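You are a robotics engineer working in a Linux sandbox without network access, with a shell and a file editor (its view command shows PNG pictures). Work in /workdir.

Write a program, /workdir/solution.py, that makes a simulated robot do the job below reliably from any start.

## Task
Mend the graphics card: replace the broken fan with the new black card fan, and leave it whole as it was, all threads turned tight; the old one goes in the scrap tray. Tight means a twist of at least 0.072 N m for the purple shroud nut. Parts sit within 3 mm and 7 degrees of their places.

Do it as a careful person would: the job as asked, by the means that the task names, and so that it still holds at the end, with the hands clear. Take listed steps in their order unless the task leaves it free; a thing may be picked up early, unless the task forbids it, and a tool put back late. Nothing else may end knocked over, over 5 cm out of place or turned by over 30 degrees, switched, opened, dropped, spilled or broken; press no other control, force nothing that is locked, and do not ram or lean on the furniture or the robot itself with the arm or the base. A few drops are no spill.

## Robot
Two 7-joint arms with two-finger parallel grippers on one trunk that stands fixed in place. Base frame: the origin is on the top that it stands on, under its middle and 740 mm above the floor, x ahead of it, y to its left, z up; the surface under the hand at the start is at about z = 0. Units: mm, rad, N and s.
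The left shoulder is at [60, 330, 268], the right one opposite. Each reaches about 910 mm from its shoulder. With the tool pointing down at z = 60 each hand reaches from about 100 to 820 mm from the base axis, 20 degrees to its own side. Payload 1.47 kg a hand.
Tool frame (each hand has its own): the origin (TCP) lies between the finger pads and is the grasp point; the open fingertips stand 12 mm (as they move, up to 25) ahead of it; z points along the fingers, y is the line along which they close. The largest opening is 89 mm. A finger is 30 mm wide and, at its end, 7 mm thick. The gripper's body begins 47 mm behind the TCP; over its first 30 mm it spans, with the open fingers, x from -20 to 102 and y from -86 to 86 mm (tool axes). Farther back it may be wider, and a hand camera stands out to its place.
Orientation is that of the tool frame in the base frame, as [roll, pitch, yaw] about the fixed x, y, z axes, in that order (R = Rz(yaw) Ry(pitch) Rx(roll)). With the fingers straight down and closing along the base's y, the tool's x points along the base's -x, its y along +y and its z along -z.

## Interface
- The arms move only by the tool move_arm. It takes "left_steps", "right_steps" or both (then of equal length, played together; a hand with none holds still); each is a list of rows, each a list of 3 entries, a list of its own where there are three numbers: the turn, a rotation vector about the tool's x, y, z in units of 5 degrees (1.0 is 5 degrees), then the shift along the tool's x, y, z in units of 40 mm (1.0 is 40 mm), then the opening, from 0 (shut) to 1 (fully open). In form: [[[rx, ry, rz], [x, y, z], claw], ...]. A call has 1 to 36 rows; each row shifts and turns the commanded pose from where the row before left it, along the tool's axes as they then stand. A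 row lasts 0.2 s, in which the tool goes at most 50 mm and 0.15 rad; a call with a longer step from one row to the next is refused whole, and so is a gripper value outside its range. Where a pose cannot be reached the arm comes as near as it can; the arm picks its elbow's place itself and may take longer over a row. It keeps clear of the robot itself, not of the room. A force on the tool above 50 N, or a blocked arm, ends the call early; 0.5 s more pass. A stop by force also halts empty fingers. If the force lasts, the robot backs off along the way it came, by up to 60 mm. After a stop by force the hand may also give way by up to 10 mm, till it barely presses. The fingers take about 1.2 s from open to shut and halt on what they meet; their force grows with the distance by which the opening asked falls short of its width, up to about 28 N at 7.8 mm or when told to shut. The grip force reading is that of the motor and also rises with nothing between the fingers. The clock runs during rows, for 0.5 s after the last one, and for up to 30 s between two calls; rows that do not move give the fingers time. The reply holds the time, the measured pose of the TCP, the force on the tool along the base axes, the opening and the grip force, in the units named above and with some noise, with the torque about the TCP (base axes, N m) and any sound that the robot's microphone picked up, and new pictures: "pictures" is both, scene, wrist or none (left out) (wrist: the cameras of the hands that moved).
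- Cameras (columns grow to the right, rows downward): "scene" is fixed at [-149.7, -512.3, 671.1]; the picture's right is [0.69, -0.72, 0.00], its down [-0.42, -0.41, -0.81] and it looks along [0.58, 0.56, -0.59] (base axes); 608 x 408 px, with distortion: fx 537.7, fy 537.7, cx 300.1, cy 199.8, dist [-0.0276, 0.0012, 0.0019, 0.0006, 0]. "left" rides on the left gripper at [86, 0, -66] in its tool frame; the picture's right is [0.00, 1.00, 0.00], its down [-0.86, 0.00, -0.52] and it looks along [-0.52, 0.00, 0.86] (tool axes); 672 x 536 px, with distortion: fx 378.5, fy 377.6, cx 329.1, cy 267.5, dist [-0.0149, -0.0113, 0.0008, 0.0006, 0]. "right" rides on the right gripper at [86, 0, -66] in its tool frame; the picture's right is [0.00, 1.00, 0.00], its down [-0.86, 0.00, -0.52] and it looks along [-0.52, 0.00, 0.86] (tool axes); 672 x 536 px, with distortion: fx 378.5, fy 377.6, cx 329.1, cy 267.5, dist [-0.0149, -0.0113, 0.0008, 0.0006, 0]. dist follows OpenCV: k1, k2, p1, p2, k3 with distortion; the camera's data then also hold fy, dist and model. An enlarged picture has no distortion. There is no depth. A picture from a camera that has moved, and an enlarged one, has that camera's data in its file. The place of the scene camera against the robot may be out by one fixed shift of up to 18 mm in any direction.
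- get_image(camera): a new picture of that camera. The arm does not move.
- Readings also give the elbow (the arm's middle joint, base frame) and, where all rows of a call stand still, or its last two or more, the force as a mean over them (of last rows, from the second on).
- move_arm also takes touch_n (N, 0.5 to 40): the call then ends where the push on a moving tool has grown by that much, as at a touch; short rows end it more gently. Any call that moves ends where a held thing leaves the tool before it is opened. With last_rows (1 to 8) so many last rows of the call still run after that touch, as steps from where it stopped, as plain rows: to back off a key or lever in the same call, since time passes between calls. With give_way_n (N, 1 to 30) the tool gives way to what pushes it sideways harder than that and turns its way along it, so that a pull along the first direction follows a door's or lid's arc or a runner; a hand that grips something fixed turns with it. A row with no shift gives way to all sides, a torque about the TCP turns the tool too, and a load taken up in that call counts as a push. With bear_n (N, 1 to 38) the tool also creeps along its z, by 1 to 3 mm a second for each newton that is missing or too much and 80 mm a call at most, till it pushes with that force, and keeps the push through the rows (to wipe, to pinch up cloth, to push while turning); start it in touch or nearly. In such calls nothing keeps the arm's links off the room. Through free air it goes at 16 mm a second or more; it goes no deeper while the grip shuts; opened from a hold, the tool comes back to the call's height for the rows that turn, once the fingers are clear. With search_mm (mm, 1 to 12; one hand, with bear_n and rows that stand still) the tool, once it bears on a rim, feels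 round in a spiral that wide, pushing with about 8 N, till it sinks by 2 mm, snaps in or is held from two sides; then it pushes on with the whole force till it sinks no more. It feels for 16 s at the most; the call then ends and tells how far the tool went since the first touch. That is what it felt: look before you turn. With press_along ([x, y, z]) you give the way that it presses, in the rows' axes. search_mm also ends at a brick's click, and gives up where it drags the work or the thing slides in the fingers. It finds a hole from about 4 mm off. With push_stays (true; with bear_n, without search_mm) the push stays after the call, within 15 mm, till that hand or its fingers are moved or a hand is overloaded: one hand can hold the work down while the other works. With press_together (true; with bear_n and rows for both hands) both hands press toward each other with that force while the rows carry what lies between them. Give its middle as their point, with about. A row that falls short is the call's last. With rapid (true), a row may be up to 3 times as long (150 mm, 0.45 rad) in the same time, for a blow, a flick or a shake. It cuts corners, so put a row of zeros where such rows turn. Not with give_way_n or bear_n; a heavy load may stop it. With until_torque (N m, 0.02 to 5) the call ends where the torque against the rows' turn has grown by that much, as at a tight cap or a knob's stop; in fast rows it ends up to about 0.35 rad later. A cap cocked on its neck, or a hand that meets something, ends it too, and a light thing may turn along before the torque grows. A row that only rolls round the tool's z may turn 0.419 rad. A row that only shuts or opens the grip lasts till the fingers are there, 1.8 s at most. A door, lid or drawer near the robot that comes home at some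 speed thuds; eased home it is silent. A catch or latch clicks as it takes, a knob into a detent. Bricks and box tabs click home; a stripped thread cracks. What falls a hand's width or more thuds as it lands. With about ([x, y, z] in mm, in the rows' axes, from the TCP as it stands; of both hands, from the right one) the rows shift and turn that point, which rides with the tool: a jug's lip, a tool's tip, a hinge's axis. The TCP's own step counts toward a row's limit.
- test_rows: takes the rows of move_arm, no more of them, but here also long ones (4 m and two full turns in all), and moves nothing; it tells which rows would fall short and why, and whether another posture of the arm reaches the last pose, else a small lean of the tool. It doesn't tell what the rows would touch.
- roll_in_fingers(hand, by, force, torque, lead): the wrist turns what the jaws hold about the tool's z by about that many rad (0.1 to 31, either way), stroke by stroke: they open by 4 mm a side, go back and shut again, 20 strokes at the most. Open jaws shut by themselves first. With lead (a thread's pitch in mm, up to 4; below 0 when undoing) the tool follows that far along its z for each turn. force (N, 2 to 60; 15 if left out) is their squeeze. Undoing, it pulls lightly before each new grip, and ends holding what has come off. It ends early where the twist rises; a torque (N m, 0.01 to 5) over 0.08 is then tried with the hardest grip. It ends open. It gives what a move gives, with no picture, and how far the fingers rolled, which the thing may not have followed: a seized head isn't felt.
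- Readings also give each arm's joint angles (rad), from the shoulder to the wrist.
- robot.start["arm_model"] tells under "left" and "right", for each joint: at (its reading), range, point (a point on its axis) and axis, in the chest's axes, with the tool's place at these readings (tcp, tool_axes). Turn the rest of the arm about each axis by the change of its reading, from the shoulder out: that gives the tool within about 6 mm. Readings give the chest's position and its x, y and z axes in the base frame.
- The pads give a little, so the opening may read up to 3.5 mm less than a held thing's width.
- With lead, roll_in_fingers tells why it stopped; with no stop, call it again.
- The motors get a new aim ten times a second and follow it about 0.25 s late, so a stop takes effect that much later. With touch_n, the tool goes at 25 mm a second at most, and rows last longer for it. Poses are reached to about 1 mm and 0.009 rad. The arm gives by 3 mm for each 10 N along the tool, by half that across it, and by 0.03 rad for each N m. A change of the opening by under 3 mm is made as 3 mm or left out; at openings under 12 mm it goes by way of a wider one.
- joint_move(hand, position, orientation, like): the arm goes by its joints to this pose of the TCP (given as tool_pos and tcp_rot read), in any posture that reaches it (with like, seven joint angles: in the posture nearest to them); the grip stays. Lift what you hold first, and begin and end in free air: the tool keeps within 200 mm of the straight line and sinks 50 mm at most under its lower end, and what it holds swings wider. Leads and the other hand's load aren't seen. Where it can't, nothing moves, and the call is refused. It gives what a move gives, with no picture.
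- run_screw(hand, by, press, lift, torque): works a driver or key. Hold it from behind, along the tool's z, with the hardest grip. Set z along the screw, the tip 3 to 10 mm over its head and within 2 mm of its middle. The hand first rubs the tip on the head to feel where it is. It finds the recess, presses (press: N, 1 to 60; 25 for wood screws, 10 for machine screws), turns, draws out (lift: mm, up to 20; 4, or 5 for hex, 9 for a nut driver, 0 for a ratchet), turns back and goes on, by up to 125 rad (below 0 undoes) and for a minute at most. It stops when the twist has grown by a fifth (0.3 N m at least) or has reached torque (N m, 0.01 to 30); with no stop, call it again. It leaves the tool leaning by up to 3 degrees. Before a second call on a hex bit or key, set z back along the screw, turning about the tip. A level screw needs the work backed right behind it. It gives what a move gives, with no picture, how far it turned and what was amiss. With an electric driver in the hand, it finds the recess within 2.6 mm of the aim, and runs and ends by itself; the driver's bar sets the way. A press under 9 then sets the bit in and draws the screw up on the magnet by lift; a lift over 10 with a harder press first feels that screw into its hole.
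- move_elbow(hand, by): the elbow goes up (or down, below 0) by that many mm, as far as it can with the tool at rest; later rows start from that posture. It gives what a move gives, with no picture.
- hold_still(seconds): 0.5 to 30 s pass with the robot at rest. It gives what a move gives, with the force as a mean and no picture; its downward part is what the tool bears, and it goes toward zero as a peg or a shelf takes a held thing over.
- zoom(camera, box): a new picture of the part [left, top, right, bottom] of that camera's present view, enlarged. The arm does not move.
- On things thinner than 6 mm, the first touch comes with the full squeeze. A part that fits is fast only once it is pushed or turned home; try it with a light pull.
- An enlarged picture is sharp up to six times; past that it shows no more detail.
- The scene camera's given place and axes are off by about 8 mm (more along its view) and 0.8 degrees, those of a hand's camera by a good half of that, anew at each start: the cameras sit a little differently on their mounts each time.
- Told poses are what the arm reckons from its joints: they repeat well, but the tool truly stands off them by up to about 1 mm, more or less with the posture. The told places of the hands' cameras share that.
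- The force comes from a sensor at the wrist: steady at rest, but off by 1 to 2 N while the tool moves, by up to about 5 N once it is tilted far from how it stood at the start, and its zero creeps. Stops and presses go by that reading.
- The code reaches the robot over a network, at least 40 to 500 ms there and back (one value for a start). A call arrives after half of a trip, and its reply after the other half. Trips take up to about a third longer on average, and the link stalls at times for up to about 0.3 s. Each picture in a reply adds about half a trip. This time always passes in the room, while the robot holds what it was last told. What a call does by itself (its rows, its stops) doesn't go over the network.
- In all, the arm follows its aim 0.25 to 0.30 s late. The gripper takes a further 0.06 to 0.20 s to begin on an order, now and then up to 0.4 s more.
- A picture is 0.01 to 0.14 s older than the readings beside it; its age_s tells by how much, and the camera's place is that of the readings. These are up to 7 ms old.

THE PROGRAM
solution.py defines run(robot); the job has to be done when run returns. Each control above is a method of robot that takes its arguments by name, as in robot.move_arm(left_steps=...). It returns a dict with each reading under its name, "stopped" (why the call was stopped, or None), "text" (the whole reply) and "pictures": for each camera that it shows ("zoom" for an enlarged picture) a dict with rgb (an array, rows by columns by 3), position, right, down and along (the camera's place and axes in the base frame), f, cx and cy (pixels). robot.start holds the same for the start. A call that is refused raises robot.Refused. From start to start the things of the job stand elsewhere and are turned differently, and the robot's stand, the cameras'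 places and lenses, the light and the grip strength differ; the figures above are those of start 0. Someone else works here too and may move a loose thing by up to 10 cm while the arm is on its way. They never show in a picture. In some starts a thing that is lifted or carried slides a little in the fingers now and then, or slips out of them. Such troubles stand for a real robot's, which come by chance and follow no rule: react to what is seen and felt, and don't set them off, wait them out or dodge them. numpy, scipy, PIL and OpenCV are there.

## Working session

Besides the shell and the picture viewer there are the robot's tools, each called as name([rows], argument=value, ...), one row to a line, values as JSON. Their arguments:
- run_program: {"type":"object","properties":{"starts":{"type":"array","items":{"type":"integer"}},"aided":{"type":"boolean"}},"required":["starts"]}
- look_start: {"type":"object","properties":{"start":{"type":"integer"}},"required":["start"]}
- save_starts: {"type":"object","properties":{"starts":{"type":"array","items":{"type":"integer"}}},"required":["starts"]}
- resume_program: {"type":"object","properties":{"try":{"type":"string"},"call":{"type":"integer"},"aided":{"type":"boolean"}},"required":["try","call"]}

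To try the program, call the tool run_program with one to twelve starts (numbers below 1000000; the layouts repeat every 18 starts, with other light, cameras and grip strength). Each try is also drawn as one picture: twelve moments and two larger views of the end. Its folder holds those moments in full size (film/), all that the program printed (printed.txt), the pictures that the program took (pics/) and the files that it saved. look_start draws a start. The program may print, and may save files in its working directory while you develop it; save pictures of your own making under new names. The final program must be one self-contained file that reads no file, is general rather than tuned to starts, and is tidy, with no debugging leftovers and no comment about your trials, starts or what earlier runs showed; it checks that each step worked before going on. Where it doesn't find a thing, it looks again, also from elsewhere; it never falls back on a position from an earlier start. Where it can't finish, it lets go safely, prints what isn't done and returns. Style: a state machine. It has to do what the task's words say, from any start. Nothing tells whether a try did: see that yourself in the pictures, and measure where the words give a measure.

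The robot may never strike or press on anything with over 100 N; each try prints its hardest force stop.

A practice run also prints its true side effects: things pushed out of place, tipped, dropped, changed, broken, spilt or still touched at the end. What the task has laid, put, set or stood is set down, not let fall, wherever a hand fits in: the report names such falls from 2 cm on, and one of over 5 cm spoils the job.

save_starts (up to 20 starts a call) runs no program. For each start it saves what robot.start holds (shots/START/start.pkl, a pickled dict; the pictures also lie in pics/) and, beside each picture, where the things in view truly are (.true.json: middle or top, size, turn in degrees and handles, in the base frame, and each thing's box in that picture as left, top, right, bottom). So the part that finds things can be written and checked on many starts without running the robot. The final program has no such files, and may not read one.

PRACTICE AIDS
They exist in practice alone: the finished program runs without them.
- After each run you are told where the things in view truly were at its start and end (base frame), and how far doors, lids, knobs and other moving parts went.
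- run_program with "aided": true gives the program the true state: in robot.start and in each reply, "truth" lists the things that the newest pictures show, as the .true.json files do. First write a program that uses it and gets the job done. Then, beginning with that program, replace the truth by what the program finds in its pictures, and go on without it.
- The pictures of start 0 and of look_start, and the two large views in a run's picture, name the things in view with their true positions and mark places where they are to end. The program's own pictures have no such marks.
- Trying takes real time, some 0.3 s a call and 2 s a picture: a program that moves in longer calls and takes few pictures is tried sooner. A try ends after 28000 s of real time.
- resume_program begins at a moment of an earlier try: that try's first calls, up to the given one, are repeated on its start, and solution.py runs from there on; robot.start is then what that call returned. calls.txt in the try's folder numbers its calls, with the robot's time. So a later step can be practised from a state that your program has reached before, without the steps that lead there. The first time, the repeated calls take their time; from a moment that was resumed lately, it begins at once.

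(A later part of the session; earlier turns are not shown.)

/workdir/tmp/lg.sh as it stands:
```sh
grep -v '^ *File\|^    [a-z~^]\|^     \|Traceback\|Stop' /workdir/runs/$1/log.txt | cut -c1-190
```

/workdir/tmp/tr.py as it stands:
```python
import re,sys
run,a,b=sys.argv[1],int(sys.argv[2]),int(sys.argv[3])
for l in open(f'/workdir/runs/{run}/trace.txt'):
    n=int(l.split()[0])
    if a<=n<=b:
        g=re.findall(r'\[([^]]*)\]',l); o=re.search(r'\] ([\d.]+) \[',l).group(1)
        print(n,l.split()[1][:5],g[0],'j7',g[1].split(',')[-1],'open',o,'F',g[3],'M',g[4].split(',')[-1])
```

```bash
cd /workdir && cat src/f_hand.py
```

```text
# ---------------------------------------------------------------- finding, taking and putting parts

TRAVEL_HEIGHT = 105.0
CARRY_CLEARANCE = 66.0
FARTHEST_STRAY = 400.0
LEANS = (0.0, -0.2, 0.2, -0.35, 0.35, -0.5, 0.5, 0.8, 1.1)
STEEPEST_GRASP = 0.65
IN_HAND = (2, 0.5, 1.5, 0.01, 0.1, 0.02)
GOOD_SUPPORT = 0.55

Grasp = namedtuple('Grasp', 'cost spot clash lean aside')


def hand_points(gap):
    """Points on the fingers, on the way that their tips close, on the body, the wrist and the camera, in the tool frame."""
    z, out, side, x = np.meshgrid(np.arange(24, -80, -6.5), np.linspace(0, 1, 4), (1, -1), (1, -1))
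    y = side * (gap / 2 + out * np.interp(z, [-47, -10, 10, 24], [52, 24, 13, 8]))
    fingers = np.stack([x * np.interp(z, [-10, 10], [20, 15]), y, z], -1).reshape(-1, 3)
    tips = product(np.linspace(-15, 15, 5), np.outer(gap / 2 + np.arange(-8, 9, 4), (1, -1)).ravel(), [24])
    body = product((-38, 38), (-38, -19, 0, 19, 38), (-40, -57, -75, -92))
    wrist = product((-50, 50), (-45, 0, 45), (-110, -180, -250, -320))
    return np.array([*fingers, *tips, *body, *wrist, *product((80, 112), (-22, 22), [-48])])


class Hand:
    """Handles loose parts with the working arm."""

    def __init__(self, bench):
        self.bench, self.arm = bench, bench.arm
        self.parts, self.failed = [], []
        self.held = self.grip = None

    def others(self, part):
        return [other for other in self.parts if other is not part and other is not self.held and not other.lost]

    def heights(self, points, part=None):
        """How high the known parts stand at these points, leaving one out."""
        return np.max([other.height(points) for other in self.others(part)], 0)

    def clash(self, points, part=None):
        """How deep points lie in what stands on the table, in all, leaving out one part."""
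        return np.maximum(np.maximum(self.bench.table.height(points), self.heights(points, part)) - points[:, 2], 0).sum()

    def route(self, spot, level=TRAVEL_HEIGHT):
        """The lowest way to a spot on which the hand is clear of all that stands on the table."""
        points = hand_points(self.arm.gap + 12)
        for level in np.arange(level, OUTLOOK_HEIGHT, 40):
            route = self.arm.route(spot, level)
            swept = np.concatenate([apply(Spot(*step).pose, points) for step in np.linspace(route[:-2], route[1:-1], 10).reshape(-1, 6)])
            if not self.clash(swept[swept[:, 0] > ROBOT_FRONT]):
                break
        return route

    def can_travel(self, spot, gap, onward):
        """Whether the hand can get to a spot, is clear there and can go on to another."""
        return not self.clash(apply(spot.pose, hand_points(gap))) and self.arm.reaches(*self.route(spot), onward)

    def travel(self, spot, gap):
        self.arm.follow(self.route(spot), gap)

    # ------------------------------------------------------------ grasps

    def fingers_at(self, kind, pose, lean=0.0, aside=0.0):
        """The spot at which the fingers close along a part's y axis, with the part that far aside of their middle."""
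        raised = 15 * abs(np.sin(lean)) + aside * np.sin(lean) - kind.depth
        tips = nudged(nudged(pose, [0, 0, raised, 0, -lean, 0]), [0, 0, 0, PI, 0, 0])
        return self.arm.spot_of(tips @ pose_of([-aside, 0, -kind.reach]))

    def hover(self, kind, spot):
        """The spot straight back from a grasp from which the camera sees the whole part."""
        return spot.shifted(-spot.pose[:3, 2] * (kind.depth - kind.reach + kind.hover))

    def choose_grasp(self, part, turns=None, leans=LEANS, asides=None):
        """The plainest grasp that is within reach and keeps the hand clear of other things, or None."""
        arm, kind, options, points = self.arm, part.kind, [], hand_points(part.kind.gap)
        period = PI if kind.period and part.fallen and not part.upside_down else kind.period or PI / 12
        for turn, lean, aside in product(turns or np.arange(0, 6.2, period), leans, asides or kind.asides):
            spot = self.fingers_at(kind, nudged(part.pose, [0, 0, 0, 0, 0, turn]), lean, aside)
            if arm.roll(spot) < WRIST_RANGE and spot.lean < STEEPEST_GRASP and lean * aside <= 0:
                clash = self.clash(apply(spot.pose, points), part)
                tried = sum(length(np.subtract(spot, other) * [1, 1, 1, 20, 50, 50]) < 6 for other in self.failed)
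                cost = 3 * clash + 100 * tried + arm.cramp(spot) + 60 * abs(lean) + 40 * spot.lean + abs(aside) + arm.roll(spot)
                options.append(Grasp(cost, spot, clash, lean, aside))
        best = sorted(options)[:60]
        return next((grasp for grasp in best if self.can_travel(self.hover(kind, grasp.spot), kind.gap, grasp.spot)), None)

    def reach_down(self, spot, part):
        """Lower the open fingers round a part. They may meet what it lies on a little early."""
        arm = self.arm
        if arm.move(spot, stride=5, touch_n=4, rest=1):
            if length(arm.place - spot.place) > 3:
                raise Setback(f'the fingers met something by the {part.name}')
            arm.go(arm.spot.shifted(UP))

    def take(self, part, grasp):
        if grasp is None:
            raise Setback(f'the {part.name} is out of reach')
        self.failed.append(grasp.spot)
        if self.arm.spot != self.hover(part.kind, grasp.spot):
            self.travel(self.hover(part.kind, grasp.spot), part.kind.gap)
        self.reach_down(grasp.spot, part)
        self.arm.go(0, rest=1)
        self.hold(part)
        self.failed.pop()

    def hold(self, part):
        """Take note of the part between the shut fingers, which centre it and square it up."""
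        arm = self.arm
        if not part.kind.widths[0] < arm.opening < part.kind.widths[1]:
            raise Setback(f'the fingers missed the {part.name}')
        part.face(arm.spot.heading)
        grip = np.linalg.inv(arm.pose) @ part.pose
        self.held, self.grip = part, pose_of(grip[:3, 3] * [1, 0, 1])
        self.grip[:3, :3] = Rotation.from_euler('xy', [PI, np.arctan2(-grip[2, 0], grip[0, 0])]).as_matrix()
        note('grip', grip[:3, 3], 'opening', arm.opening, 'spot', np.array(arm.spot))

    # ------------------------------------------------------------ finding

    def could_be(self, part, view, pose):
        """Whether what a view shows at a pose is neither another part of this kind nor a picture on something tall."""
        place = pose[:3, 3]
        others = [view.locate(view.project(other.place), place[2])[0] for other in self.others(part) if other.kind is part.kind]
        return all(length(other - place) > 9 for other in others) and self.bench.table.height(place) < 60

    def at_rest(self, part, view, pose):
        """Shift a pose along the line of sight to where the part would rest on the table or on a known part."""
        ray, feet = pose[:3, 3] - view.eye, np.arange(PLATE_TOP, -1, -1)
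        places = view.eye + np.outer((feet + part.kind.height - view.eye[2]) / ray[2], ray)
        return pose_of(places[np.argmax(self.heights(places, part) >= feet)] - pose[:3, 3]) @ pose

    def guesses(self, part, look, views):
        """Rough poses of a part in two views: where both agree, else where each alone puts it."""
        spotted = [[pose for pose in look.spot(view, part.place[2]) if self.could_be(part, view, pose)][:4] for view in views]
        agreed = []
        for pair in product(*spotted):
            place, gap = cross_sight(views, [pose[:3, 3] for pose in pair])
            if gap < 0.3 * max(part.kind.half) + 1 and look.freedom[2] and 0 < place[2] < 90:
                agreed += [pose_of(place - pose[:3, 3]) @ pose for pose in pair]
        return agreed or sum(spotted, [])

    def make_out(self, part, views):
        """A part's pose in two views, or None: as it should lie, and failing that, as it may lie after a fall."""
        kind, best = part.kind, Fit(None, 0.0)
        for look in kind.looks:
            starts = [kind.tumbled(pose, turn) for pose, turn in product(self.guesses(part, look, views), look.turns)]
            fits = [fit(views, look.shapes, pose, look.freedom, look.slack) for pose in [*starts, part.pose]]
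            fits = [found for found in fits if self.could_be(part, views[1], found.pose) and -3 < found.pose[2, 3] < 90]
            if fits:
                found = fit(views, look.shapes, max(fits, key=lambda found: found.support).pose, look.freedom, look.slack)
                note('sight', part.name, kind.looks.index(look), found.pose[:3, 3], 'off', (found.pose - part.pose)[:3, 3], 'tilt', tilt_of(found.pose), 'support', found.support)
                best = found if found.support > max(look.support, best.support) else best
            if best.support > 0.88:
                break
        return red_side_up(views, best.pose) if best.support and kind is BLACK_FAN else best.pose

    def examine(self, part):
        """Go over where a part was last seen and look at it from two sides; tells whether it is there."""
        arm, kind = self.arm, part.kind
        for _ in range(3):
            grasp, views = self.choose_grasp(part), []
            if grasp is None:
                return False
            over = self.hover(kind, grasp.spot)
            besides = [*sorted((over.spun(0.8), over.spun(-0.8)), key=arm.roll), over.shifted(60 * UP)]
            beside = next((spot for spot in besides if self.can_travel(spot, kind.gap, over)), over)
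            self.failed.append(grasp.spot)
            for spot in (beside, over):
                self.travel(spot, kind.gap)
                views.append(self.bench.zoom(part.place, 1.3 * max(kind.half) + 15 + 25 * (part.lost or part.fallen)))
            self.failed.pop()
            pose = self.make_out(part, views)
            if pose is None:
                return False
            before, was_lost = part.pose, part.lost
            part.seen_at(pose)
            if not was_lost and length(part.place - before[:3, 3]) < 8:
                return True
        return False

    def search(self, part):
        """Look down on the table from all round, closely where a part was last, and examine what may be it."""
        bench, kind, last = self.bench, part.kind, levelled(part.pose, part.kind.height)
        tiles = last[:3, 3] + list(product((-110, 0, 110), (-110, 0, 110), [0]))
        for whole in bench.outlooks():
            views = [*(bench.zoom(tile, 60 + 1.2 * max(kind.half)) for tile in tiles if whole.shows(whole.project(tile))), whole]
            leads = [self.at_rest(part, view, pose) for view, spot in product(views, {look.spot for look in kind.looks})
                     for pose in spot(view, kind.height) if self.could_be(part, view, pose)]
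            tried = []
            for lead in sorted(leads, key=lambda pose: length((pose - last)[:3, 3])):
                if length((lead - last)[:2, 3]) < FARTHEST_STRAY and all(length(lead[:3, 3] - place) > 20 for place in tried):
                    note('lead', part.name, lead[:3, 3])
                    tried.append(lead[:3, 3])
                    part.pose, part.lost = turned_to(lead, yaw_of(last), kind.period), True
                    if self.examine(part):
                        return True
        part.pose, part.lost = last, True
        return False

    def find(self, part):
        """End over a part with its pose known."""
        if (part.lost or not self.examine(part)) and not self.search(part):
            raise Setback(f'the {part.name} was not found')

    # ------------------------------------------------------------ carrying

    def check_hold(self):
        part = self.held
        part.pose = self.arm.pose @ self.grip
        if self.arm.opening < part.kind.widths[0] - 1 or 'left the tool' in (self.bench.reply['stopped'] or ''):
            self.held, part.lost = None, True
            raise Setback(f'the {part.name} slipped out of the fingers')

    def check_grip(self):
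        """Look how the held part sits in the fingers."""
        part = self.held
        pose, support = fit([self.bench.zoom(part.place, 1.2 * max(part.kind.half) + 7)], part.kind.held_shapes, part.pose, IN_HAND)
        change = np.linalg.inv(part.pose) @ pose
        note('slid', part.name, change[:3, 3], Rotation.from_matrix(change[:3, :3]).as_rotvec(), 'support', support)
        if support < GOOD_SUPPORT:
            raise Setback(f'the {part.name} has shifted in the fingers')
        part.pose, self.grip = pose, np.linalg.inv(self.arm.pose) @ pose

    def spot_for(self, goal):
        """The spot that brings the held part to a pose."""
        return self.arm.spot_of(goal @ np.linalg.inv(self.grip))

    def route_for(self, goal):
        """The way that takes the held part over all other parts to above a pose."""
        kind, spot = self.held.kind, self.spot_for(goal)
        feet = apply(self.grip, kind.corners - kind.height * UP)
        level = CARRY_CLEARANCE + kind.stance(self.held.slope * self.held.fallen) - kind.height / 2
        level += max(end.z - apply(end.pose, feet)[:, 2].min() for end in (self.arm.spot, spot))
        return self.route(spot.at(level), level)

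    def can_put(self, goal):
        return self.arm.reaches(*self.route_for(goal), self.spot_for(goal))

    def carry(self, goal):
        """Bring the held part over a pose."""
        arm = self.arm
        try:
            arm.go(arm.spot.at(max(self.route_for(goal)[-1].z, arm.spot.z)), stride=10)
            arm.follow(self.route_for(goal), stride=18)
        finally:
            self.check_hold()

    def lower(self, goal, slow=6.0):
        """Lower the held part to a pose, slowly at the end; tells how far above it the part came to rest."""
        arm, spot = self.arm, self.spot_for(goal)
        arm.move(spot.at(arm.spot.z))
        self.check_hold()
        stopped = arm.move(spot.at(spot.z + slow), stride=5, touch_n=4)
        self.check_hold()
        if not stopped:
            arm.move(spot.at(spot.z - 6), stride=1.5, touch_n=2.5, rest=2)
            self.check_hold()
        note('lowered', self.held.place - goal[:3, 3], arm.force)
        return self.held.place[2] - goal[2, 3]

    def set_down(self, goal):
        self.carry(goal)
        if self.lower(goal) > 8:
            self.bench.table.block(goal[:3, 3], 30)
            raise Setback(f'something is in the way of the {self.held.name}')
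        self.release()

    def insert(self, goal, slow, tolerance):
        """Lower the held part into its seat, feel round for it if the part rests on the rim, and let go."""
        arm = self.arm
        if self.lower(goal, slow) > tolerance:
            spot = arm.spot
            arm.move(spot, bear_n=6, search_mm=3, press_along=(-UP @ spot.pose[:3, :3]).tolist())
            self.check_hold()
            note('felt', self.held.place - goal[:3, 3], arm.force, self.bench.reply['stopped'])
            if self.held.place[2] - goal[2, 3] > tolerance:
                raise Setback(f'the {self.held.name} does not go into its place')
            arm.go(spot.at(arm.spot.z))
            self.check_hold()
        self.release()

    def release(self):
        part, self.held = self.held, None
        part.pose = levelled(part.pose, part.place[2])
        self.arm.go(part.kind.gap, rest=1)
        self.rise()

    def rise(self):
        self.arm.move(self.arm.spot.at(max(TRAVEL_HEIGHT, self.arm.spot.z)), stride=20, rest=2)
```

```bash
cd /workdir && cat src/a_head.py src/b_arm.py
```

```text
"""Mend the graphics card: swap its broken fan for the spare one and close it up again.

Lengths are in mm, angles in rad and forces in N. Poses are 4 x 4 matrices in the base frame.
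"""
from collections import Counter, namedtuple
from contextlib import suppress
from dataclasses import dataclass, replace
from itertools import combinations, product

import cv2
import numpy as np
from scipy import ndimage
from scipy.optimize import least_squares
from scipy.spatial.transform import Rotation

PI = np.pi
UP = np.array([0.0, 0.0, 1.0])


class Setback(Exception):
    """A step did not work; the state machine looks at the bench again and carries on."""


def rotation(vector):
    return cv2.Rodrigues(np.asarray(vector, float))[0]


def pose_of(place, yaw=0.0):
    pose = np.eye(4)
    pose[:3, :3], pose[:3, 3] = rotation(yaw * UP), place
    return pose


def nudged(pose, change):
    step = np.eye(4)
    step[:3, :3], step[:3, 3] = rotation(change[3:]), change[:3]
    return pose @ step


def apply(pose, points):
    return np.asarray(points, float) @ pose[:3, :3].T + pose[:3, 3]


def yaw_of(pose):
    return np.arctan2(pose[1, 0], pose[0, 0])


def tilt_of(pose):
    return np.arccos(np.clip(pose[2, 2], -1, 1))


def wrap(angle, period=2 * PI):
    return (angle + period / 2) % period - period / 2


def levelled(pose, height):
    return pose_of([*pose[:2, 3], height], yaw_of(pose))


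def turned_to(pose, heading, period):
    """The same part, described with its x axis as near to a heading as its symmetry allows."""
    turn = heading - yaw_of(pose)
    return nudged(pose, [0, 0, 0, 0, 0, turn - (wrap(turn, period) if period else 0)])


def length(vector):
    return np.linalg.norm(vector, axis=-1)


# ---------------------------------------------------------------- the arms

FULL_OPENING = 89.0
ROWS_PER_CALL = 36
WRIST_RANGE = 2.85
WRIST_BEHIND = 250.0
ROOMY_RADIUS = 255.0
LONGEST_LEG = (250.0, 0.45, 400.0, 1.3, 0.55, 0.55)
PLAIN_TWIST = 0.8
ELBOW_ROOM = 120.0
FOREARM_SIDES = np.array([(0, 0, -85), (70, 0, -45), (0, 70, -45), (0, -70, -45)])
ROBOT_FRONT = 110.0
TALLEST_THING = 290.0


class Spot(namedtuple('Spot', 'x y z heading tip_x tip_y', defaults=[0.0, 0.0])):
    """A tool pose: fingers down and the camera's side toward a heading, then tipped about the base's x and y axes."""

    @classmethod
    def of(cls, pose, heading):
        """The spot of a pose, with its heading within half a turn of the given one."""
        tip = np.cross(pose[:3, 2], UP) / np.sinc(1 - tilt_of(pose) / PI)
        return cls(*pose[:3, 3], heading + wrap(yaw_of(rotation(-tip) @ pose[:3, :3]) - heading), *tip[:2])

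    @property
    def place(self):
        return np.array(self[:3])

    @property
    def lean(self):
        return length(self[4:])

    @property
    def pose(self):
        pose = pose_of(self.place, self.heading)
        pose[:3, :3] = rotation([*self[4:], 0]) @ pose[:3, :3] * [1, -1, -1]
        return pose

    def at(self, z):
        return self._replace(z=z)

    def spun(self, turn):
        return self._replace(heading=self.heading + turn)

    def shifted(self, by):
        return Spot(*(self.place + by), *self[3:])


class Arm:
    """One arm. It keeps track of the commanded pose, since rows are steps from there."""

    def __init__(self, bench, side):
        self.bench, self.robot, self.side = bench, bench.robot, side
        start = self.robot.start
        model = start['arm_model'][side]
        chest = pose_of(start['chest position'])
        chest[:3, :3] = np.array(start['chest axes']).T
        self.zero = np.array(model['at'])
        self.limits = np.array(model['range'])
        self.pivots = apply(chest, model['point'])
        self.axes = np.array(model['axis']) @ chest[:3, :3].T
        self.axes /= length(self.axes)[:, None]
        self.tool = pose_of(model['tcp'])
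        self.tool[:3, :3] = np.array(model['tool_axes']).T
        self.tool = chest @ self.tool
        self.base = self.pivots[0, :2]
        self.gap = min(FULL_OPENING, self.opening)
        self.adopt(PI)

    def read(self, name):
        return self.bench.reply[f'{self.side}_{name}']

    @property
    def pose(self):
        pose = pose_of(self.read('tool_pos'))
        pose[:3, :3] = Rotation.from_euler('xyz', self.read('tcp_rot')).as_matrix()
        return pose

    @property
    def place(self):
        return np.array(self.read('tool_pos'), float)

    @property
    def opening(self):
        return self.read('opening')

    @property
    def force(self):
        return np.array(self.bench.reply.get(f'{self.side}_mean force', self.read('contact_force')), float)

    def adopt(self, heading):
        """Take the measured pose for the commanded one."""
        self.aim, self.spot, self.trust = self.pose, Spot.of(self.pose, heading), 1

    def bearing(self, place):
        """The heading at which the last joint stands in the middle of its range."""
        return np.arctan2(*(np.asarray(place[:2]) - self.base)[::-1])

    def facing(self, place, heading, lean=0.0):
        """The spot at a place with the fingers tipped toward a heading."""
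        middle = self.bearing(place)
        return Spot(*place, middle + wrap(heading - middle), lean * np.sin(heading), -lean * np.cos(heading))

    def spot_of(self, pose):
        return Spot.of(pose, self.bearing(pose[:3, 3]))

    def roll(self, spot):
        """How far the last joint stands from the middle of its range at a spot."""
        return abs(spot.heading - self.bearing(spot))

    def forward(self, joints):
        carried, pivots, axes = np.eye(4), [], []
        turns = Rotation.from_rotvec(self.axes * (joints - self.zero)[:, None]).as_matrix()
        for pivot, axis, turn in zip(self.pivots, self.axes, turns):
            pivots.append(apply(carried, pivot))
            axes.append(carried[:3, :3] @ axis)
            step = pose_of(pivot - turn @ pivot)
            step[:3, :3] = turn
            carried = carried @ step
        return carried @ self.tool, np.array(pivots), np.array(axes)

    def posture(self, spot):
        """Joint angles for a spot, with the elbow up and the arm as nearly in one plane as may be."""
        middle, way = self.bearing(spot), np.sign(self.axes[0, 2])
        like = np.array([way * middle, -0.3, 0.0, 2.2, 0.0, 1.25, way * (middle - spot.heading)])
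        stiff = np.array([0.05, 0.05, 1.0, 0.05, 1.0, 0.05, 0.01])
        joints, goal = like.copy(), spot.pose
        for pull in [0.01] * 40 + [0.0] * 20:
            pose, pivots, axes = self.forward(joints)
            error = np.r_[(goal - pose)[:3, 3] / 300, Rotation.from_matrix(goal[:3, :3] @ pose[:3, :3].T).as_rotvec()]
            slope = np.vstack([np.cross(axes, pose[:3, 3] - pivots).T / 300, axes.T])
            step = np.linalg.solve(slope.T @ slope + np.diag(pull * stiff + 1e-3),
                                   slope.T @ error + pull * stiff * (like - joints))
            joints = np.clip(joints + step / max(1, abs(step).max() / 0.4), *self.limits.T)
        return joints

    def cramp(self, spot):
        """How much too near to the base a spot brings the wrist, and how far behind it, where the camera's mast is."""
        wrist = apply(spot.pose, -WRIST_BEHIND * UP)[:2] - self.base
        return max(0.0, ROOMY_RADIUS - length(wrist)) + max(0.0, -wrist[0])

    def jump(self, spot, like=None):
        """Go by the joints, into a plain posture unless another is given."""
        like = self.posture(spot) if like is None else like
        self.bench.reply = self.robot.joint_move(
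            hand=self.side, position=spot.place.tolist(), like=like.tolist(),
            orientation=Rotation.from_matrix(spot.pose[:3, :3]).as_euler('xyz').tolist())
        if self.bench.reply['stopped']:
            self.adopt(self.bearing(self.place))
            raise Setback(self.bench.reply['stopped'])
        self.spot, self.aim, self.trust = spot, spot.pose, 8

    def straighten(self):
        """Bring the elbow back up if it has swung to a side, in steps that leave the tool in its place."""
        joints, plain = np.array(self.read('joint angles')), self.posture(self.spot)
        swing = abs(plain - joints)[:3].max()
        if swing > 0.25 and abs(plain[2]) < PLAIN_TWIST:
            with suppress(self.robot.Refused):
                for like in np.linspace(joints, plain, int(swing / 0.45) + 2)[1:]:
                    self.jump(self.spot, like)
            note('elbow', swing, self.read('elbow'), self.place - self.spot.place)
            self.go(self.spot, rest=1)

    def plan(self, steps, stride, swing):
        """Spot and finger gap for each row. A step is a spot to go straight to, or a gap to set."""
        here, gap = self.spot, self.gap
        path = [] if np.allclose(self.aim, here.pose) else [(here, gap)]
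        for step in steps:
            if not isinstance(step, Spot):
                gap = min(float(step), FULL_OPENING)
                path.append((here, gap))
                continue
            leg = np.subtract(step, here)
            most = swing if np.allclose(np.delete(leg, 3), 0) else min(swing, 0.13)
            count = int(np.ceil(max(1, length(leg[:3]) / stride, (abs(leg[3]) + length(leg[4:])) / most)))
            path += [(Spot(*(here + leg * (k + 1) / count)), gap) for k in range(count)]
            here = step
        return path

    def rows(self, path):
        rows, before = [], self.aim
        for spot, gap in path:
            step = np.linalg.inv(before) @ spot.pose
            turn = Rotation.from_matrix(step[:3, :3]).as_rotvec() / np.radians(5)
            rows.append([turn.round(7).tolist(), (step[:3, 3] / 40).round(7).tolist(), gap / FULL_OPENING])
            before = spot.pose
        return {f'{self.side}_steps': rows}

    def has_room(self, spot):
        """Whether a spot has a plain posture, with the elbow off the side wall and the forearm over all on the table."""
        table, joints = self.bench.table, self.posture(spot)
        elbow, wrist = self.forward(joints)[1][3:5]
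        forearm = np.linspace(elbow + FOREARM_SIDES, wrist + FOREARM_SIDES, 10)
        low = forearm[(forearm[..., 0] > 2 * ROBOT_FRONT) & (forearm[..., 2] < TALLEST_THING)]
        return abs(joints[2]) < PLAIN_TWIST and elbow[1] > table.side + ELBOW_ROOM and all(table.height(low) < low[:, 2])

    def reaches(self, *steps):
        """Whether the arm can take the steps, and has room on the last of them."""
        if self.roll(steps[-1]) > WRIST_RANGE or not all(map(self.has_room, steps[-3:])):
            return False
        path = self.plan(steps, 400.0, 0.13)
        thinned = path[::-int(np.ceil(len(path) / ROWS_PER_CALL))][::-1]
        return 'every row is in reach' in self.robot.test_rows(**self.rows(thinned))['text']

    def move(self, *steps, stride=40.0, swing=0.13, rest=0, **options):
        """Take the steps; tells why the arm stopped early, or None."""
        path = self.plan(steps, stride, swing)
        path += path[-1:] * rest
        for k in range(0, len(path), ROWS_PER_CALL):
            part = path[k:k + ROWS_PER_CALL]
            self.bench.reply = self.robot.move_arm(**self.rows(part), **options)
            stopped, (goal, self.gap) = self.bench.reply['stopped'], part[-1]
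            if stopped or 'bear_n' in options:
                guarded = stopped and options and 'bear_n' not in options and 'measured' not in stopped
                self.halt(goal, on_line=guarded)
                return stopped
            self.spot, self.aim = goal, goal.pose
        if not options:
            self.trim(at_rest=rest > 1)
        return None

    def go(self, *steps, **options):
        """Take steps that nothing should stand in the way of."""
        stopped = self.move(*steps, **options)
        if stopped:
            raise Setback(stopped)
        if length(self.place - self.spot.place) > 6:
            self.adopt(self.spot.heading)
            raise Setback('the arm fell short')

    def route(self, spot, level):
        """Up to a level at least, round the arm's base in short legs, and down to a spot."""
        ends = [end.at(max(level, end.z)) for end in (self.spot, spot)]
        polar = np.array([[length(end[:2] - self.base), self.bearing(end), *end[2:]] for end in ends])
        legs = int((abs(polar[1] - polar[0]) / LONGEST_LEG).max()) + 1
        stops = [Spot(*(self.base + radius * np.array([np.cos(bearing), np.sin(bearing)])), *rest)
                 for radius, bearing, *rest in np.linspace(*polar, legs + 1)[1:-1]]
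        return [ends[0], *stops, ends[1], spot]

    def follow(self, route, *first, stride=40.0):
        """Take a route, and straighten the arm after each leg."""
        steps = [*first, route[0]]
        for stop in route[1:-2]:
            self.go(*steps, stop, stride=stride)
            self.straighten()
            steps = []
        self.go(*steps, *route[-2:], stride=stride, rest=2)
        self.straighten()

    def wrench(self, turn):
        """Turn what is between the fingers about the tool's axis, with a harder grip than rows can give."""
        self.bench.reply = self.robot.roll_in_fingers(hand=self.side, by=turn, force=60, torque=0.4)
        self.gap = self.opening
        self.adopt(self.bearing(self.place))

    def halt(self, goal, on_line):
        """Take up the commanded pose after a call that ended short of its goal."""
        start, trust = np.array(self.spot), self.trust
        self.adopt((self.spot.heading + goal.heading) / 2)
        if on_line:
            leg = goal - start
            self.spot = Spot(*(start + leg * ((self.spot - start) @ leg) / (leg @ leg)))
            self.aim, self.trust = self.spot.pose, min(trust, 4)

    def trim(self, at_rest):
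        """Let the readings in free air correct the record of the commanded pose: little by little, unless it is far out."""
        error = np.linalg.inv(self.aim) @ self.pose
        change = np.r_[error[:3, 3], Rotation.from_matrix(error[:3, :3]).as_rotvec()]
        close = length(change[:3]) < 3 and length(change[3:]) < 0.02
        if self.opening < self.gap + 4 and (close or at_rest and length(self.force) < 3):
            self.trust = min(self.trust + 1, 8) if close else 1
            self.aim = nudged(self.aim, change / self.trust)
```

```bash
cd /workdir && sh tmp/lg.sh 054_start323 | grep -n -B22 -A8 "row 2"
```

```text
184-   763 slid shroud [-1.01 0.18 -0.05] [0.00 -0.01 0.00] support 0.837
185-   766 lowered [-0.13 0.45 0.09] [0.00 -0.20 0.90]
186-== fit_shroud turn 0 call 768 t 1327.2
187-   775 elbow 0.355 [45.0, -345.0, 565.1] [-0.08 0.06 -0.59]
188-   777 sight shroud 0 [280.55 -49.74 44.82] off [0.27 0.12 -0.27] tilt 0.024 support 0.864
189-   777 sight shroud 1 [280.55 -49.74 44.82] off [0.27 0.12 -0.27] tilt 0.024 support 0.864
190-   777 miss 1.345
191-== start_nut turn 0 call 777 t 1340.0
192-   783 sight nut 0 [175.70 -85.21 13.05] off [0.37 0.49 0.47] tilt 0.013 support 0.980
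193-   787 grip [0.29 0.25 15.15] opening 15.500 spot [175.66 -85.29 27.55 1.11 -0.00 -0.00]
194-   789 DROP nut [258.90 -126.70 95.20]
195-!! 791 start_nut: the nut slipped out of the fingers
196-== start_nut turn 0 call 793 t 1367.4
197-   806 lead nut [154.68 -135.97 13.50]
198-   811 elbow 0.506 [17.2, -404.9, 552.9] [0.10 0.05 0.23]
199-   815 sight nut 0 [154.41 -133.62 12.15] off [-0.27 2.34 -1.35] tilt 0.587 support 0.310
200-   815 sight nut 1 [159.90 -138.11 6.20] off [5.22 -2.15 -7.30] tilt 1.589 support 0.798
201-   819 elbow 0.311 [16.1, -408.0, 552.0] [0.31 -0.13 -0.04]
202-   823 sight nut 0 [153.47 -135.61 9.96] off [0.31 2.07 -3.11] tilt 0.521 support 0.391
203-   823 sight nut 1 [159.86 -137.90 6.43] off [6.69 -0.22 -6.64] tilt 1.593 support 0.973
204-   828 grip [-8.89 -0.16 14.99] opening 16.400 spot [161.95 -135.64 27.83 0.20 -0.00 0.00]
205-   829 park nut [174.38 -79.02 12.32] [173.42 -69.77 27.06 -1.47 -1.09 -0.11]
206:   830 STOP stopped in row 2 (right hand): the force on the tool passed its limit at 50 N (the readings are from after the [161.8, -135.8, 28.6]
207:!! 830 start_nut: stopped in row 2 (right hand): the force on the tool passed its limit at 50 N (the readings are from after the stop); the commanded pose is now the measured one
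208-   831 park nut [175.00 -85.00 13.90] [176.49 -76.21 28.87 1.40 -0.00 0.00]
209-   836 lowered [0.50 0.18 -0.35] [-0.20 -0.30 1.10]
210-== start_nut turn 0 call 840 t 1446.6
211-   846 sight nut 0 [176.56 -84.71 11.67] off [1.06 0.11 -1.88] tilt 0.182 support 0.350
212-   846 sight nut 1 [177.17 -78.88 6.71] off [1.66 5.94 -6.84] tilt 1.605 support 0.972
213-   851 grip [-8.93 -0.68 14.68] opening 14.700 spot [179.88 -77.42 28.19 1.12 -0.00 -0.00]
214-   852 park nut [174.38 -79.02 12.36] [173.44 -69.98 26.94 -1.47 -1.10 -0.11]
215-   855 elbow 0.279 [77.0, -274.8, 559.9] [0.50 -0.42 -0.18]
```

```bash
cd /workdir && python tmp/tr.py 054_start323 822 834; grep -n '^82[4-9] \|^83[01] ' runs/054_start323/trace.txt | cut -c1-420; sed -n '824,832p' runs/054_start323/calls.txt | cut -c1-300
```

```text
822 move_ 159.9, -117.6, 108.7 j7  -0.038 open 25.6 F 0.01, -0.26, 0.18 M  0.0
826 move_ 161.7, -135.8, 108.0 j7  0.836 open 25.6 F 0.11, -0.15, 0.44 M  0.0
827 move_ 161.9, -135.7, 28.3 j7  0.824 open 25.6 F 0.2, -0.2, 0.5 M  0.0
828 move_ 161.9, -135.8, 28.3 j7  0.826 open 16.4 F 0.27, -0.26, 0.66 M  0.0
830 move_ 161.8, -135.8, 28.6 j7  0.824 open 15.1 F 0.4, 0.1, 1.3 M  -0.01
832 move_ 161.7, -136.2, 95.2 j7  0.826 open 15.1 F 0.3, 0.0, 0.5 M  -0.01
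833 move_ 176.9, -76.3, 95.2 j7  -0.204 open 15.1 F 0.08, -0.19, 0.33 M  -0.01
834 move_ 176.9, -76.3, 95.2 j7  -0.204 open 15.1 F 0.01, -0.21, 0.39 M  -0.01
499:826 move_arm 1405.6 [161.7, -135.8, 108.0] [1.026, -0.789, 0.079, 3.044, 0.073, 0.887, 0.836] [-32.1, -474.0, 512.0] 25.6 [0.11, -0.15, 0.44] [0.01, 0.04, 0.0]
500:827 move_arm 1410.1 [161.9, -135.7, 28.3] [1.023, -0.393, 0.099, 3.126, 0.099, 0.41, 0.824] [22.0, -381.8, 559.0] 25.6 [0.2, -0.2, 0.5] [0.02, 0.06, 0.0]
501:828 move_arm 1411.8 [161.9, -135.8, 28.3] [1.023, -0.393, 0.099, 3.126, 0.099, 0.41, 0.826] [22.0, -381.8, 559.0] 16.4 [0.27, -0.26, 0.66] [0.03, 0.07, 0.0]
502:830 move_arm 1422.5 [161.8, -135.8, 28.6] [1.025, -0.396, 0.099, 3.126, 0.099, 0.414, 0.824] [22.0, -382.8, 559.0] 15.1 [0.4, 0.1, 1.3] [0.05, 0.01, -0.01]
824 1401.6 s test_rows
825 1401.8 s test_rows
826 1405.6 s move_arm
827 1410.1 s move_arm
828 1411.8 s move_arm
829 1421.6 s test_rows
830 1422.5 s move_arm
831 1428.3 s test_rows
832 1430.4 s move_arm
```

```bash
cd /workdir && sh tmp/lg.sh 054_start321 | grep -n "DROP\|!!\|==\|STOP" | tail -60 | cut -c1-170
```

```text
18:== undo_nut turn 1 call 96 t 234.6
23:   132 DROP nut [174.90 -84.70 93.70]
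24:!! 134 undo_nut: the nut slipped out of the fingers
25:== undo_nut turn 1 call 136 t 357.3
27:== check_nut_parked turn 1 call 140 t 364.8
41:!! 193 check_nut_parked: something is in the way of the nut
45:== check_nut_parked turn 1 call 206 t 509.2
52:== check_nut_parked turn 1 call 230 t 565.5
55:== undo_nut turn 2 call 240 t 585.1
62:== check_nut_parked turn 2 call 284 t 715.5
64:== undo_nut turn 3 call 290 t 724.8
71:== check_nut_parked turn 3 call 334 t 854.8
74:== lift_shroud turn 0 call 342 t 867.0
79:   355 DROP shroud [116.20 -100.40 103.00]
80:!! 357 lift_shroud: the shroud slipped out of the fingers
81:== lift_shroud turn 0 call 359 t 911.2
93:== lift_shroud turn 0 call 412 t 1018.8
96:== scrap_fan turn 0 call 420 t 1031.0
104:   451 DROP broken fan [228.20 -52.20 94.20]
105:!! 453 scrap_fan: the broken fan slipped out of the fingers
106:== scrap_fan turn 0 call 455 t 1102.1
116:== scrap_fan turn 0 call 506 t 1195.9
119:== seat_fan turn 0 call 518 t 1215.5
125:   540 DROP new fan [249.70 139.00 97.00]
126:!! 542 seat_fan: the new fan slipped out of the fingers
127:== seat_fan turn 0 call 544 t 1272.7
145:== seat_fan turn 0 call 630 t 1415.1
155:== seat_fan turn 0 call 665 t 1497.8
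163:== seat_fan turn 0 call 700 t 1570.4
173:== seat_fan turn 0 call 738 t 1647.6
179:== fit_shroud turn 0 call 756 t 1678.4
188:== fit_shroud turn 0 call 786 t 1743.1
192:== start_nut turn 0 call 792 t 1752.2
195:   804 DROP nut [244.70 -56.20 95.70]
196:!! 806 start_nut: the nut slipped out of the fingers
197:== start_nut turn 0 call 808 t 1788.0
205:!! 844 start_nut: the fingers missed the nut
206:== start_nut turn 0 call 846 t 1855.7
210:!! 859 start_nut: the fingers missed the nut
211:== start_nut turn 0 call 861 t 1885.4
216:   876 STOP stopped in row 2 (right hand): the force on the tool passed its limit at 50 N (the readings are from after the [312.8, -44.3, 36.1]
217:!! 876 start_nut: stopped in row 2 (right hand): the force on the tool passed its limit at 50 N (the readings are from after the stop); the commanded pose is now the 
218:== start_nut turn 0 call 878 t 1917.4
221:   889 STOP stopped in row 2 (right hand): the held thing left the tool; the commanded pose is now the measured one [314.3, -45.3, 36.1]
222:!! 889 start_nut: stopped in row 2 (right hand): the held thing left the tool; the commanded pose is now the measured one
223:== start_nut turn 0 call 891 t 1943.9
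226:!! 902 start_nut: the fingers missed the nut
227:== start_nut turn 0 call 904 t 1971.0
232:!! 920 start_nut: the fingers missed the nut
233:== start_nut turn 0 call 922 t 2006.4
236:!! 933 start_nut: the fingers missed the nut
237:== start_nut turn 0 call 935 t 2034.0
240:!! 945 start_nut: the fingers met something by the nut
241:== start_nut turn 0 call 947 t 2058.2
245:!! 962 start_nut: the fingers missed the nut
246:== start_nut turn 0 call 964 t 2091.4
252:!! 984 start_nut: the fingers missed the nut
253:== start_nut turn 0 call 986 t 2134.3
257:!! 1001 start_nut: the fingers missed the nut
258:!! 1003 Not done: turn the nuts tight, get the hand clear
```

```bash
cd /workdir && sh tmp/lg.sh 054_start321 | sed -n '195,258p' | cut -c1-170; python tmp/tr.py 054_start321 870 878; sh tmp/lg.sh 054_start321 | grep card | head -3
```

```text
   804 DROP nut [244.70 -56.20 95.70]
!! 806 start_nut: the nut slipped out of the fingers
== start_nut turn 0 call 808 t 1788.0
   821 lead nut [324.57 -45.03 13.50]
   825 elbow 0.267 [6.1, -381.0, 556.1] [0.07 0.11 0.70]
   830 sight nut 0 [320.88 -42.75 14.71] off [-3.70 2.29 1.21] tilt 0.252 support 0.554
   830 sight nut 1 [330.08 -44.41 7.38] off [5.51 0.62 -6.12] tilt 1.564 support 0.719
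   835 elbow 0.571 [28.0, -336.9, 563.9] [-0.51 0.36 0.28]
   839 sight nut 0 [320.71 -43.53 15.02] off [-2.62 0.82 0.94] tilt 0.172 support 0.486
   839 sight nut 1 [329.95 -44.27 7.55] off [6.62 0.08 -6.53] tilt 1.571 support 0.699
!! 844 start_nut: the fingers missed the nut
== start_nut turn 0 call 846 t 1855.7
   850 elbow 0.377 [-26.1, -334.8, 553.1] [-0.43 0.02 0.36]
   854 sight nut 0 [321.73 -42.24 14.80] off [-1.47 1.93 0.51] tilt 0.243 support 0.524
   854 sight nut 1 [330.95 -43.42 7.41] off [7.75 0.75 -6.89] tilt 1.577 support 0.728
!! 859 start_nut: the fingers missed the nut
== start_nut turn 0 call 861 t 1885.4
   865 elbow 0.329 [17.8, -337.1, 563.0] [0.07 0.50 0.56]
   869 sight nut 0 [324.19 -42.49 14.42] off [-0.02 1.21 0.22] tilt 0.263 support 0.452
   869 sight nut 1 [333.05 -42.70 7.53] off [8.85 1.00 -6.67] tilt 1.556 support 0.699
   873 elbow 0.336 [-4.1, -333.1, 559.0] [0.36 0.10 -0.12]
   876 STOP stopped in row 2 (right hand): the force on the tool passed its limit at 50 N (the readings are from after the [312.8, -44.3, 36.1]
!! 876 start_nut: stopped in row 2 (right hand): the force on the tool passed its limit at 50 N (the readings are from after the stop); the commanded pose is now the meas
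== start_nut turn 0 call 878 t 1917.4
   884 sight nut 0 [325.38 -42.90 14.36] off [-0.99 0.74 0.18] tilt 0.170 support 0.486
   884 sight nut 1 [334.30 -42.03 7.16] off [7.93 1.61 -7.02] tilt 1.562 support 0.721
   889 STOP stopped in row 2 (right hand): the held thing left the tool; the commanded pose is now the measured one [314.3, -45.3, 36.1]
!! 889 start_nut: stopped in row 2 (right hand): the held thing left the tool; the commanded pose is now the measured one
== start_nut turn 0 call 891 t 1943.9
   897 sight nut 0 [325.47 -41.91 15.38] off [-2.17 1.24 1.53] tilt 0.200 support 0.452
   897 sight nut 1 [334.06 -41.49 8.34] off [6.42 1.66 -5.51] tilt 1.591 support 0.692
!! 902 start_nut: the fingers missed the nut
== start_nut turn 0 call 904 t 1971.0
   909 elbow 0.832 [44.9, -329.0, 564.9] [0.39 -0.01 0.83]
   913 sight nut 0 [326.33 -33.45 14.37] off [-1.06 9.02 -0.86] tilt 0.366 support 0.552
   913 sight nut 1 [335.48 -34.59 7.42] off [8.09 7.88 -7.81] tilt 1.574 support 0.682
   917 elbow 0.356 [15.1, -331.9, 562.0] [-0.84 -0.10 -0.23]
!! 920 start_nut: the fingers missed the nut
== start_nut turn 0 call 922 t 2006.4
   928 sight nut 0 [327.98 -34.22 14.16] off [-0.80 1.20 -0.03] tilt 0.189 support 0.411
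   928 sight nut 1 [336.22 -33.81 7.86] off [7.44 1.60 -6.33] tilt 1.535 support 0.639
!! 933 start_nut: the fingers missed the nut
== start_nut turn 0 call 935 t 2034.0
   941 sight nut 0 [329.58 -33.51 14.63] off [0.04 1.25 0.26] tilt 0.170 support 0.476
   941 sight nut 1 [338.72 -32.74 7.31] off [9.18 2.02 -7.06] tilt 1.563 support 0.646
!! 945 start_nut: the fingers met something by the nut
== start_nut turn 0 call 947 t 2058.2
   952 elbow 0.525 [56.1, -319.1, 565.0] [-0.21 -0.00 0.16]
   956 sight nut 0 [329.24 -31.24 14.27] off [-2.80 2.41 0.26] tilt 0.410 support 0.517
   956 sight nut 1 [338.09 -32.74 7.63] off [6.06 0.91 -6.38] tilt 1.575 support 0.655
!! 962 start_nut: the fingers missed the nut
== start_nut turn 0 call 964 t 2091.4
   970 elbow 0.295 [20.0, -331.1, 562.9] [0.11 0.31 -0.04]
   972 sight nut 0 [330.12 -46.14 15.00] off [-1.28 -12.53 0.60] tilt 0.186 support 0.490
   972 sight nut 1 [339.30 -46.38 7.74] off [7.90 -12.78 -6.66] tilt 1.566 support 0.719
   978 sight nut 0 [330.97 -46.18 14.48] off [-1.59 0.47 0.03] tilt 0.171 support 0.500
   978 sight nut 1 [339.97 -46.33 7.17] off [7.42 0.32 -7.28] tilt 1.571 support 0.699
!! 984 start_nut: the fingers missed the nut
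== start_nut turn 0 call 986 t 2134.3
   992 sight nut 0 [333.65 -45.40 14.20] off [0.43 1.25 0.28] tilt 0.247 support 0.493
   992 sight nut 1 [330.42 -47.54 6.95] off [-2.81 -0.89 -6.98] tilt 1.680 support 0.610
   997 elbow 0.303 [-17.1, -324.8, 555.0] [-0.17 -0.42 0.03]
!! 1001 start_nut: the fingers missed the nut
!! 1003 Not done: turn the nuts tight, get the hand clear
872 move_ 276.4, -50.4, 103.5 j7  -1.487 open 26.0 F 1.56, -0.26, 0.51 M  0.02
873 joint 276.5, -50.6, 103.3 j7  -1.621 open 26.0 F 1.5, -0.2, 0.3 M  0.01
874 move_ 276.4, -50.5, 103.4 j7  -1.621 open 26.0 F 1.58, -0.16, 0.42 M  0.01
875 move_ 314.3, -45.0, 33.0 j7  -0.956 open 26.0 F 1.5, -0.2, 0.6 M  0.02
876 move_ 312.8, -44.3, 36.1 j7  -0.976 open 0.0 F -0.22, -1.2, 4.75 M  0.0
877 move_ 312.6, -44.7, 35.9 j7  -0.972 open 26.0 F 1.55, -0.17, 0.45 M  0.01
878 move_ 312.8, -43.9, 104.5 j7  -1.641 open 26.0 F 1.8, -0.27, 0.68 M  0.01
== find_card turn 0 call 2 t 5.7
   44 card [230.16 -54.12 0.00] 0.001 tray [216.91 173.62 24.00] fan [29.68 -159.09 12.63]
   525 card [-0.41 2.47 -0.00] 0.003 support 0.792
```

```bash
cd /workdir && cat tmp/v6.py; ls runs/054_start321/pics | tail -12; cat src/d_parts.py | sed -n '225,353p'
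```

```text
exec(open('/workdir/tmp/lib.py').read())
run=sys.argv[1]; F=fits_of(run); ims=[]
for call in map(int,sys.argv[2:]):
    rs=[r for r in F if r['call']==call]; r=rs[-1]; views=views_of(r); sh=shapes_of(r)
    for v in views:
        im=draw(v,[(s,r['found']) for s in sh])
        if 'FRAME' in r['shapes'][0]:
            tint=sh[0].tint; lv=-0.09 if tint is dusty else -0.45
            span=int(6*v.focal[0]/(v.eye[2]-12))|1
            m=cv2.blur(1.0*(tint(v.rgb)>lv),(span,span))>0.4
            cv2.drawContours(im,cv2.findContours(m.astype(np.uint8),cv2.RETR_LIST,cv2.CHAIN_APPROX_NONE)[0],-1,(255,255,0),1)
        ims.append(im)
sheet(ims,4,scale=0.5)
963_zoom.json
963_zoom.png
965_zoom.json
965_zoom.png
979_zoom.json
979_zoom.png
981_zoom.json
981_zoom.png
994_zoom.json
994_zoom.png
996_zoom.json
996_zoom.png
    def squareness(sight):
        eye = apply(np.linalg.inv(sides[sight[1]]), sight[0].eye)
        return eye[2] / length(eye)

    sides = [pose, BLACK_FAN.tumbled(pose, [PI, 0, 0])]
    view, side = max(product(views, (0, 1)), key=squareness)
    return sides[side if share(red, colour_round(view, sides[side], 4)) > 0.35 else 1 - side]


@dataclass(frozen=True, eq=False)
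class Look:
    """One way to make a part out."""
    spot: object                # finds it roughly in a view
    shapes: tuple
    slack: float                # how far off a fit of the shapes may begin
    freedom: tuple = (5, 5, 5, 0.1, 0.1, 0.1)
    turns: tuple = ((0, 0, 0),)  # about its middle, into the ways that it may lie
    support: float = 0.55       # the share of its edges that has to show


@dataclass(frozen=True, eq=False)
class Kind:
    blocks: tuple               # x, y, half sizes and top of the blocks that it is made of; the first spans all
    height: float = 0.0
    period: float = 0.0         # the turn after which it looks the same; 0 if round
    looks: tuple = ()           # as it should lie, and as it may lie after a fall
    held_shapes: tuple = ()     # what shows of it between the fingers
    rights: float = PI          # the slope from which it drops back upright
    hover: float = 95.0         # how far over its top the TCP is to see all of it
    depth: float = 0.0          # how far under its top the fingertips take it
    reach: float = 0.0          # how far ahead of the TCP they then are
    asides: tuple = (0,)        # how far from their middle it may sit
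    widths: tuple = ()
    gap: float = FULL_OPENING

    @property
    def half(self):
        return self.blocks[0][2:4]

    @property
    def corners(self):
        return [(x, y, 0) for x, y in product(*np.outer(self.half, (1, -1)))]

    def stance(self, slope):
        """How high its middle is when it touches the table at a slope."""
        return self.half[0] * np.sin(slope) + self.height / 2 * abs(np.cos(slope))

    def tumbled(self, pose, turn):
        middle = pose_of(-self.height / 2 * UP)
        return nudged(pose @ middle, [0, 0, 0, *turn]) @ np.linalg.inv(middle)


NUT_UPRIGHT = Look(spot_nuts, (KNURL,), 3.0, (5, 5, 5, 0.3, 0.3, 0))
NUT_FALLEN = replace(NUT_UPRIGHT, spot=spot_stray_nuts, support=0.38,
                     turns=((PI, 0, 0), *np.c_[circle(0, 0, PI / 2, 12)[0], np.zeros(12)]))
SHROUD_LEVEL = Look(spot_shrouds, (PLATE,), 7.0)
SHROUD_FALLEN = replace(SHROUD_LEVEL, turns=tuple(product((-0.2, 0.2), (-0.2, 0.2), [0])))
BLACK_FAN_UPRIGHT = Look(spot_black_fans, (MARKS, HUB), 1.2)
BLACK_FAN_FALLEN = Look(spot_black_frames, (BLACK_FRAME,), 7.0, (6, 6, 6, 0.3, 0.3, 0.3), support=0.63,
                        turns=((0, 0, 0), *np.kron([[-1.1], [-0.55], [0.55], [1.1], [PI / 2]], np.eye(3)[:2])))
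BROKEN_FAN_UPRIGHT = Look(spot_broken_fans, (MARKS,), 1.2)
BROKEN_FAN_FALLEN = replace(BLACK_FAN_FALLEN, spot=spot_dusty_frames, shapes=(DUSTY_FRAME,))
TRAY_LEVEL = Look(spot_trays, (WALLS,), 8.0, (20, 20, 0, 0, 0, 0.3))

NUT = Kind(((0, 0, 7, 7, 0),), 13.5, 0.0, (NUT_UPRIGHT, NUT_FALLEN), (HELD_KNURL, BORE), rights=0.47,
           depth=10.8, reach=25.3, asides=(0, -9, 9), widths=(11.5, 21.0), gap=26.0)
SHROUD = Kind(((0, 0, 29, 84, 0), (0, 0, 24, 6, 9)), 10.0, PI, (SHROUD_LEVEL, SHROUD_FALLEN), (PLATE,),
              depth=-1.7, reach=25.3, asides=(0, -14, 14), widths=(10.0, 14.0), gap=28.0)
BLACK_FAN = Kind(((0, 0, 25, 25, 0),), 12.0, PI / 2, (BLACK_FAN_UPRIGHT, BLACK_FAN_FALLEN), (MARKS, HUB), rights=0.7,
                 depth=8.5, reach=23.0, widths=(48.0, 52.0), gap=64.0)
BROKEN_FAN = replace(BLACK_FAN, looks=(BROKEN_FAN_UPRIGHT, BROKEN_FAN_FALLEN))
TRAY = Kind(((0, 0, 55, 60, TRAY_FLOOR - 24), *((x, 0, 1.5, 60, 0) for x in (-53.5, 53.5)), *((0, y, 55, 1.5, 0) for y in (-58.5, 58.5))),
            24.0, PI, (TRAY_LEVEL,), hover=190.0, depth=-190.0)
FIXTURE = Kind(((0, 0, 60, 125, 5), (0, 0, 40, 95, 16), (0, 0, 28, 84, 30), *((x, y, 3, 3, STUD_TOP) for x, y in STUDS)), period=PI)


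class Part:
    def __init__(self, name, kind, pose):
        self.name, self.kind, self.pose, self.lost = name, kind, pose, False
        self.slope = self.turned = 0.0

    def seen_at(self, pose):
        """A round or fallen part is described as if upright about its middle, with x toward the side that its top leans to."""
        kind, self.slope, self.lost = self.kind, tilt_of(pose), False
        if kind.period and not self.fallen:
            self.pose = turned_to(pose, yaw_of(self.pose), kind.period)
        else:
            down = np.arctan2(-pose[2, 1], -pose[2, 0])
            pose = nudged(pose, [0, 0, 0, 0, 0, down - (wrap(down, kind.period) if kind.period else 0)])
            self.pose, self.turned = kind.tumbled(pose, [0, -np.arctan2(-pose[2, 0], pose[2, 2]), 0]), 0.0

    def face(self, heading):
        """Describe the part with its x axis toward a heading, and keep count of how far that is from its own."""
        before, self.pose = self.pose, turned_to(self.pose, heading, self.kind.period)
        self.turned += yaw_of(np.linalg.inv(before) @ self.pose)

    @property
    def place(self):
        return self.pose[:3, 3]

    @property
    def fallen(self):
        return self.slope > self.kind.rights

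    @property
    def upside_down(self):
        return self.slope > 2.7

    @property
    def stands_on_table(self):
        return abs(self.place[2] - self.kind.height) < 2.5 and self.slope < (0.08 if self.kind.period else 0.3)

    def distance(self, points):
        """How far points lie beside the part, seen from above."""
        local = (points - self.place) @ rotation(yaw_of(self.pose) * UP)
        return length(np.maximum(abs(local[..., :2]) - self.kind.half, 0))

    def height(self, points):
        """How high the part stands at or next to these points."""
        local, blocks = (points - self.place) @ rotation(yaw_of(self.pose) * UP)[:, :2], np.array(self.kind.blocks)
        inside = (abs(local[:, None] - blocks[:, :2]) < blocks[:, 2:4] + 2).all(-1)
        return (inside * (self.place[2] + blocks[:, 4] + local @ self.pose[2, :2, None])).max(1)

    def miss(self, goal):
        """How far the part's worst corner lies from where it would be at a pose."""
        pose = turned_to(self.pose, yaw_of(goal), self.kind.period)
        return length(apply(pose, self.kind.corners) - apply(goal, self.kind.corners)).max()
```

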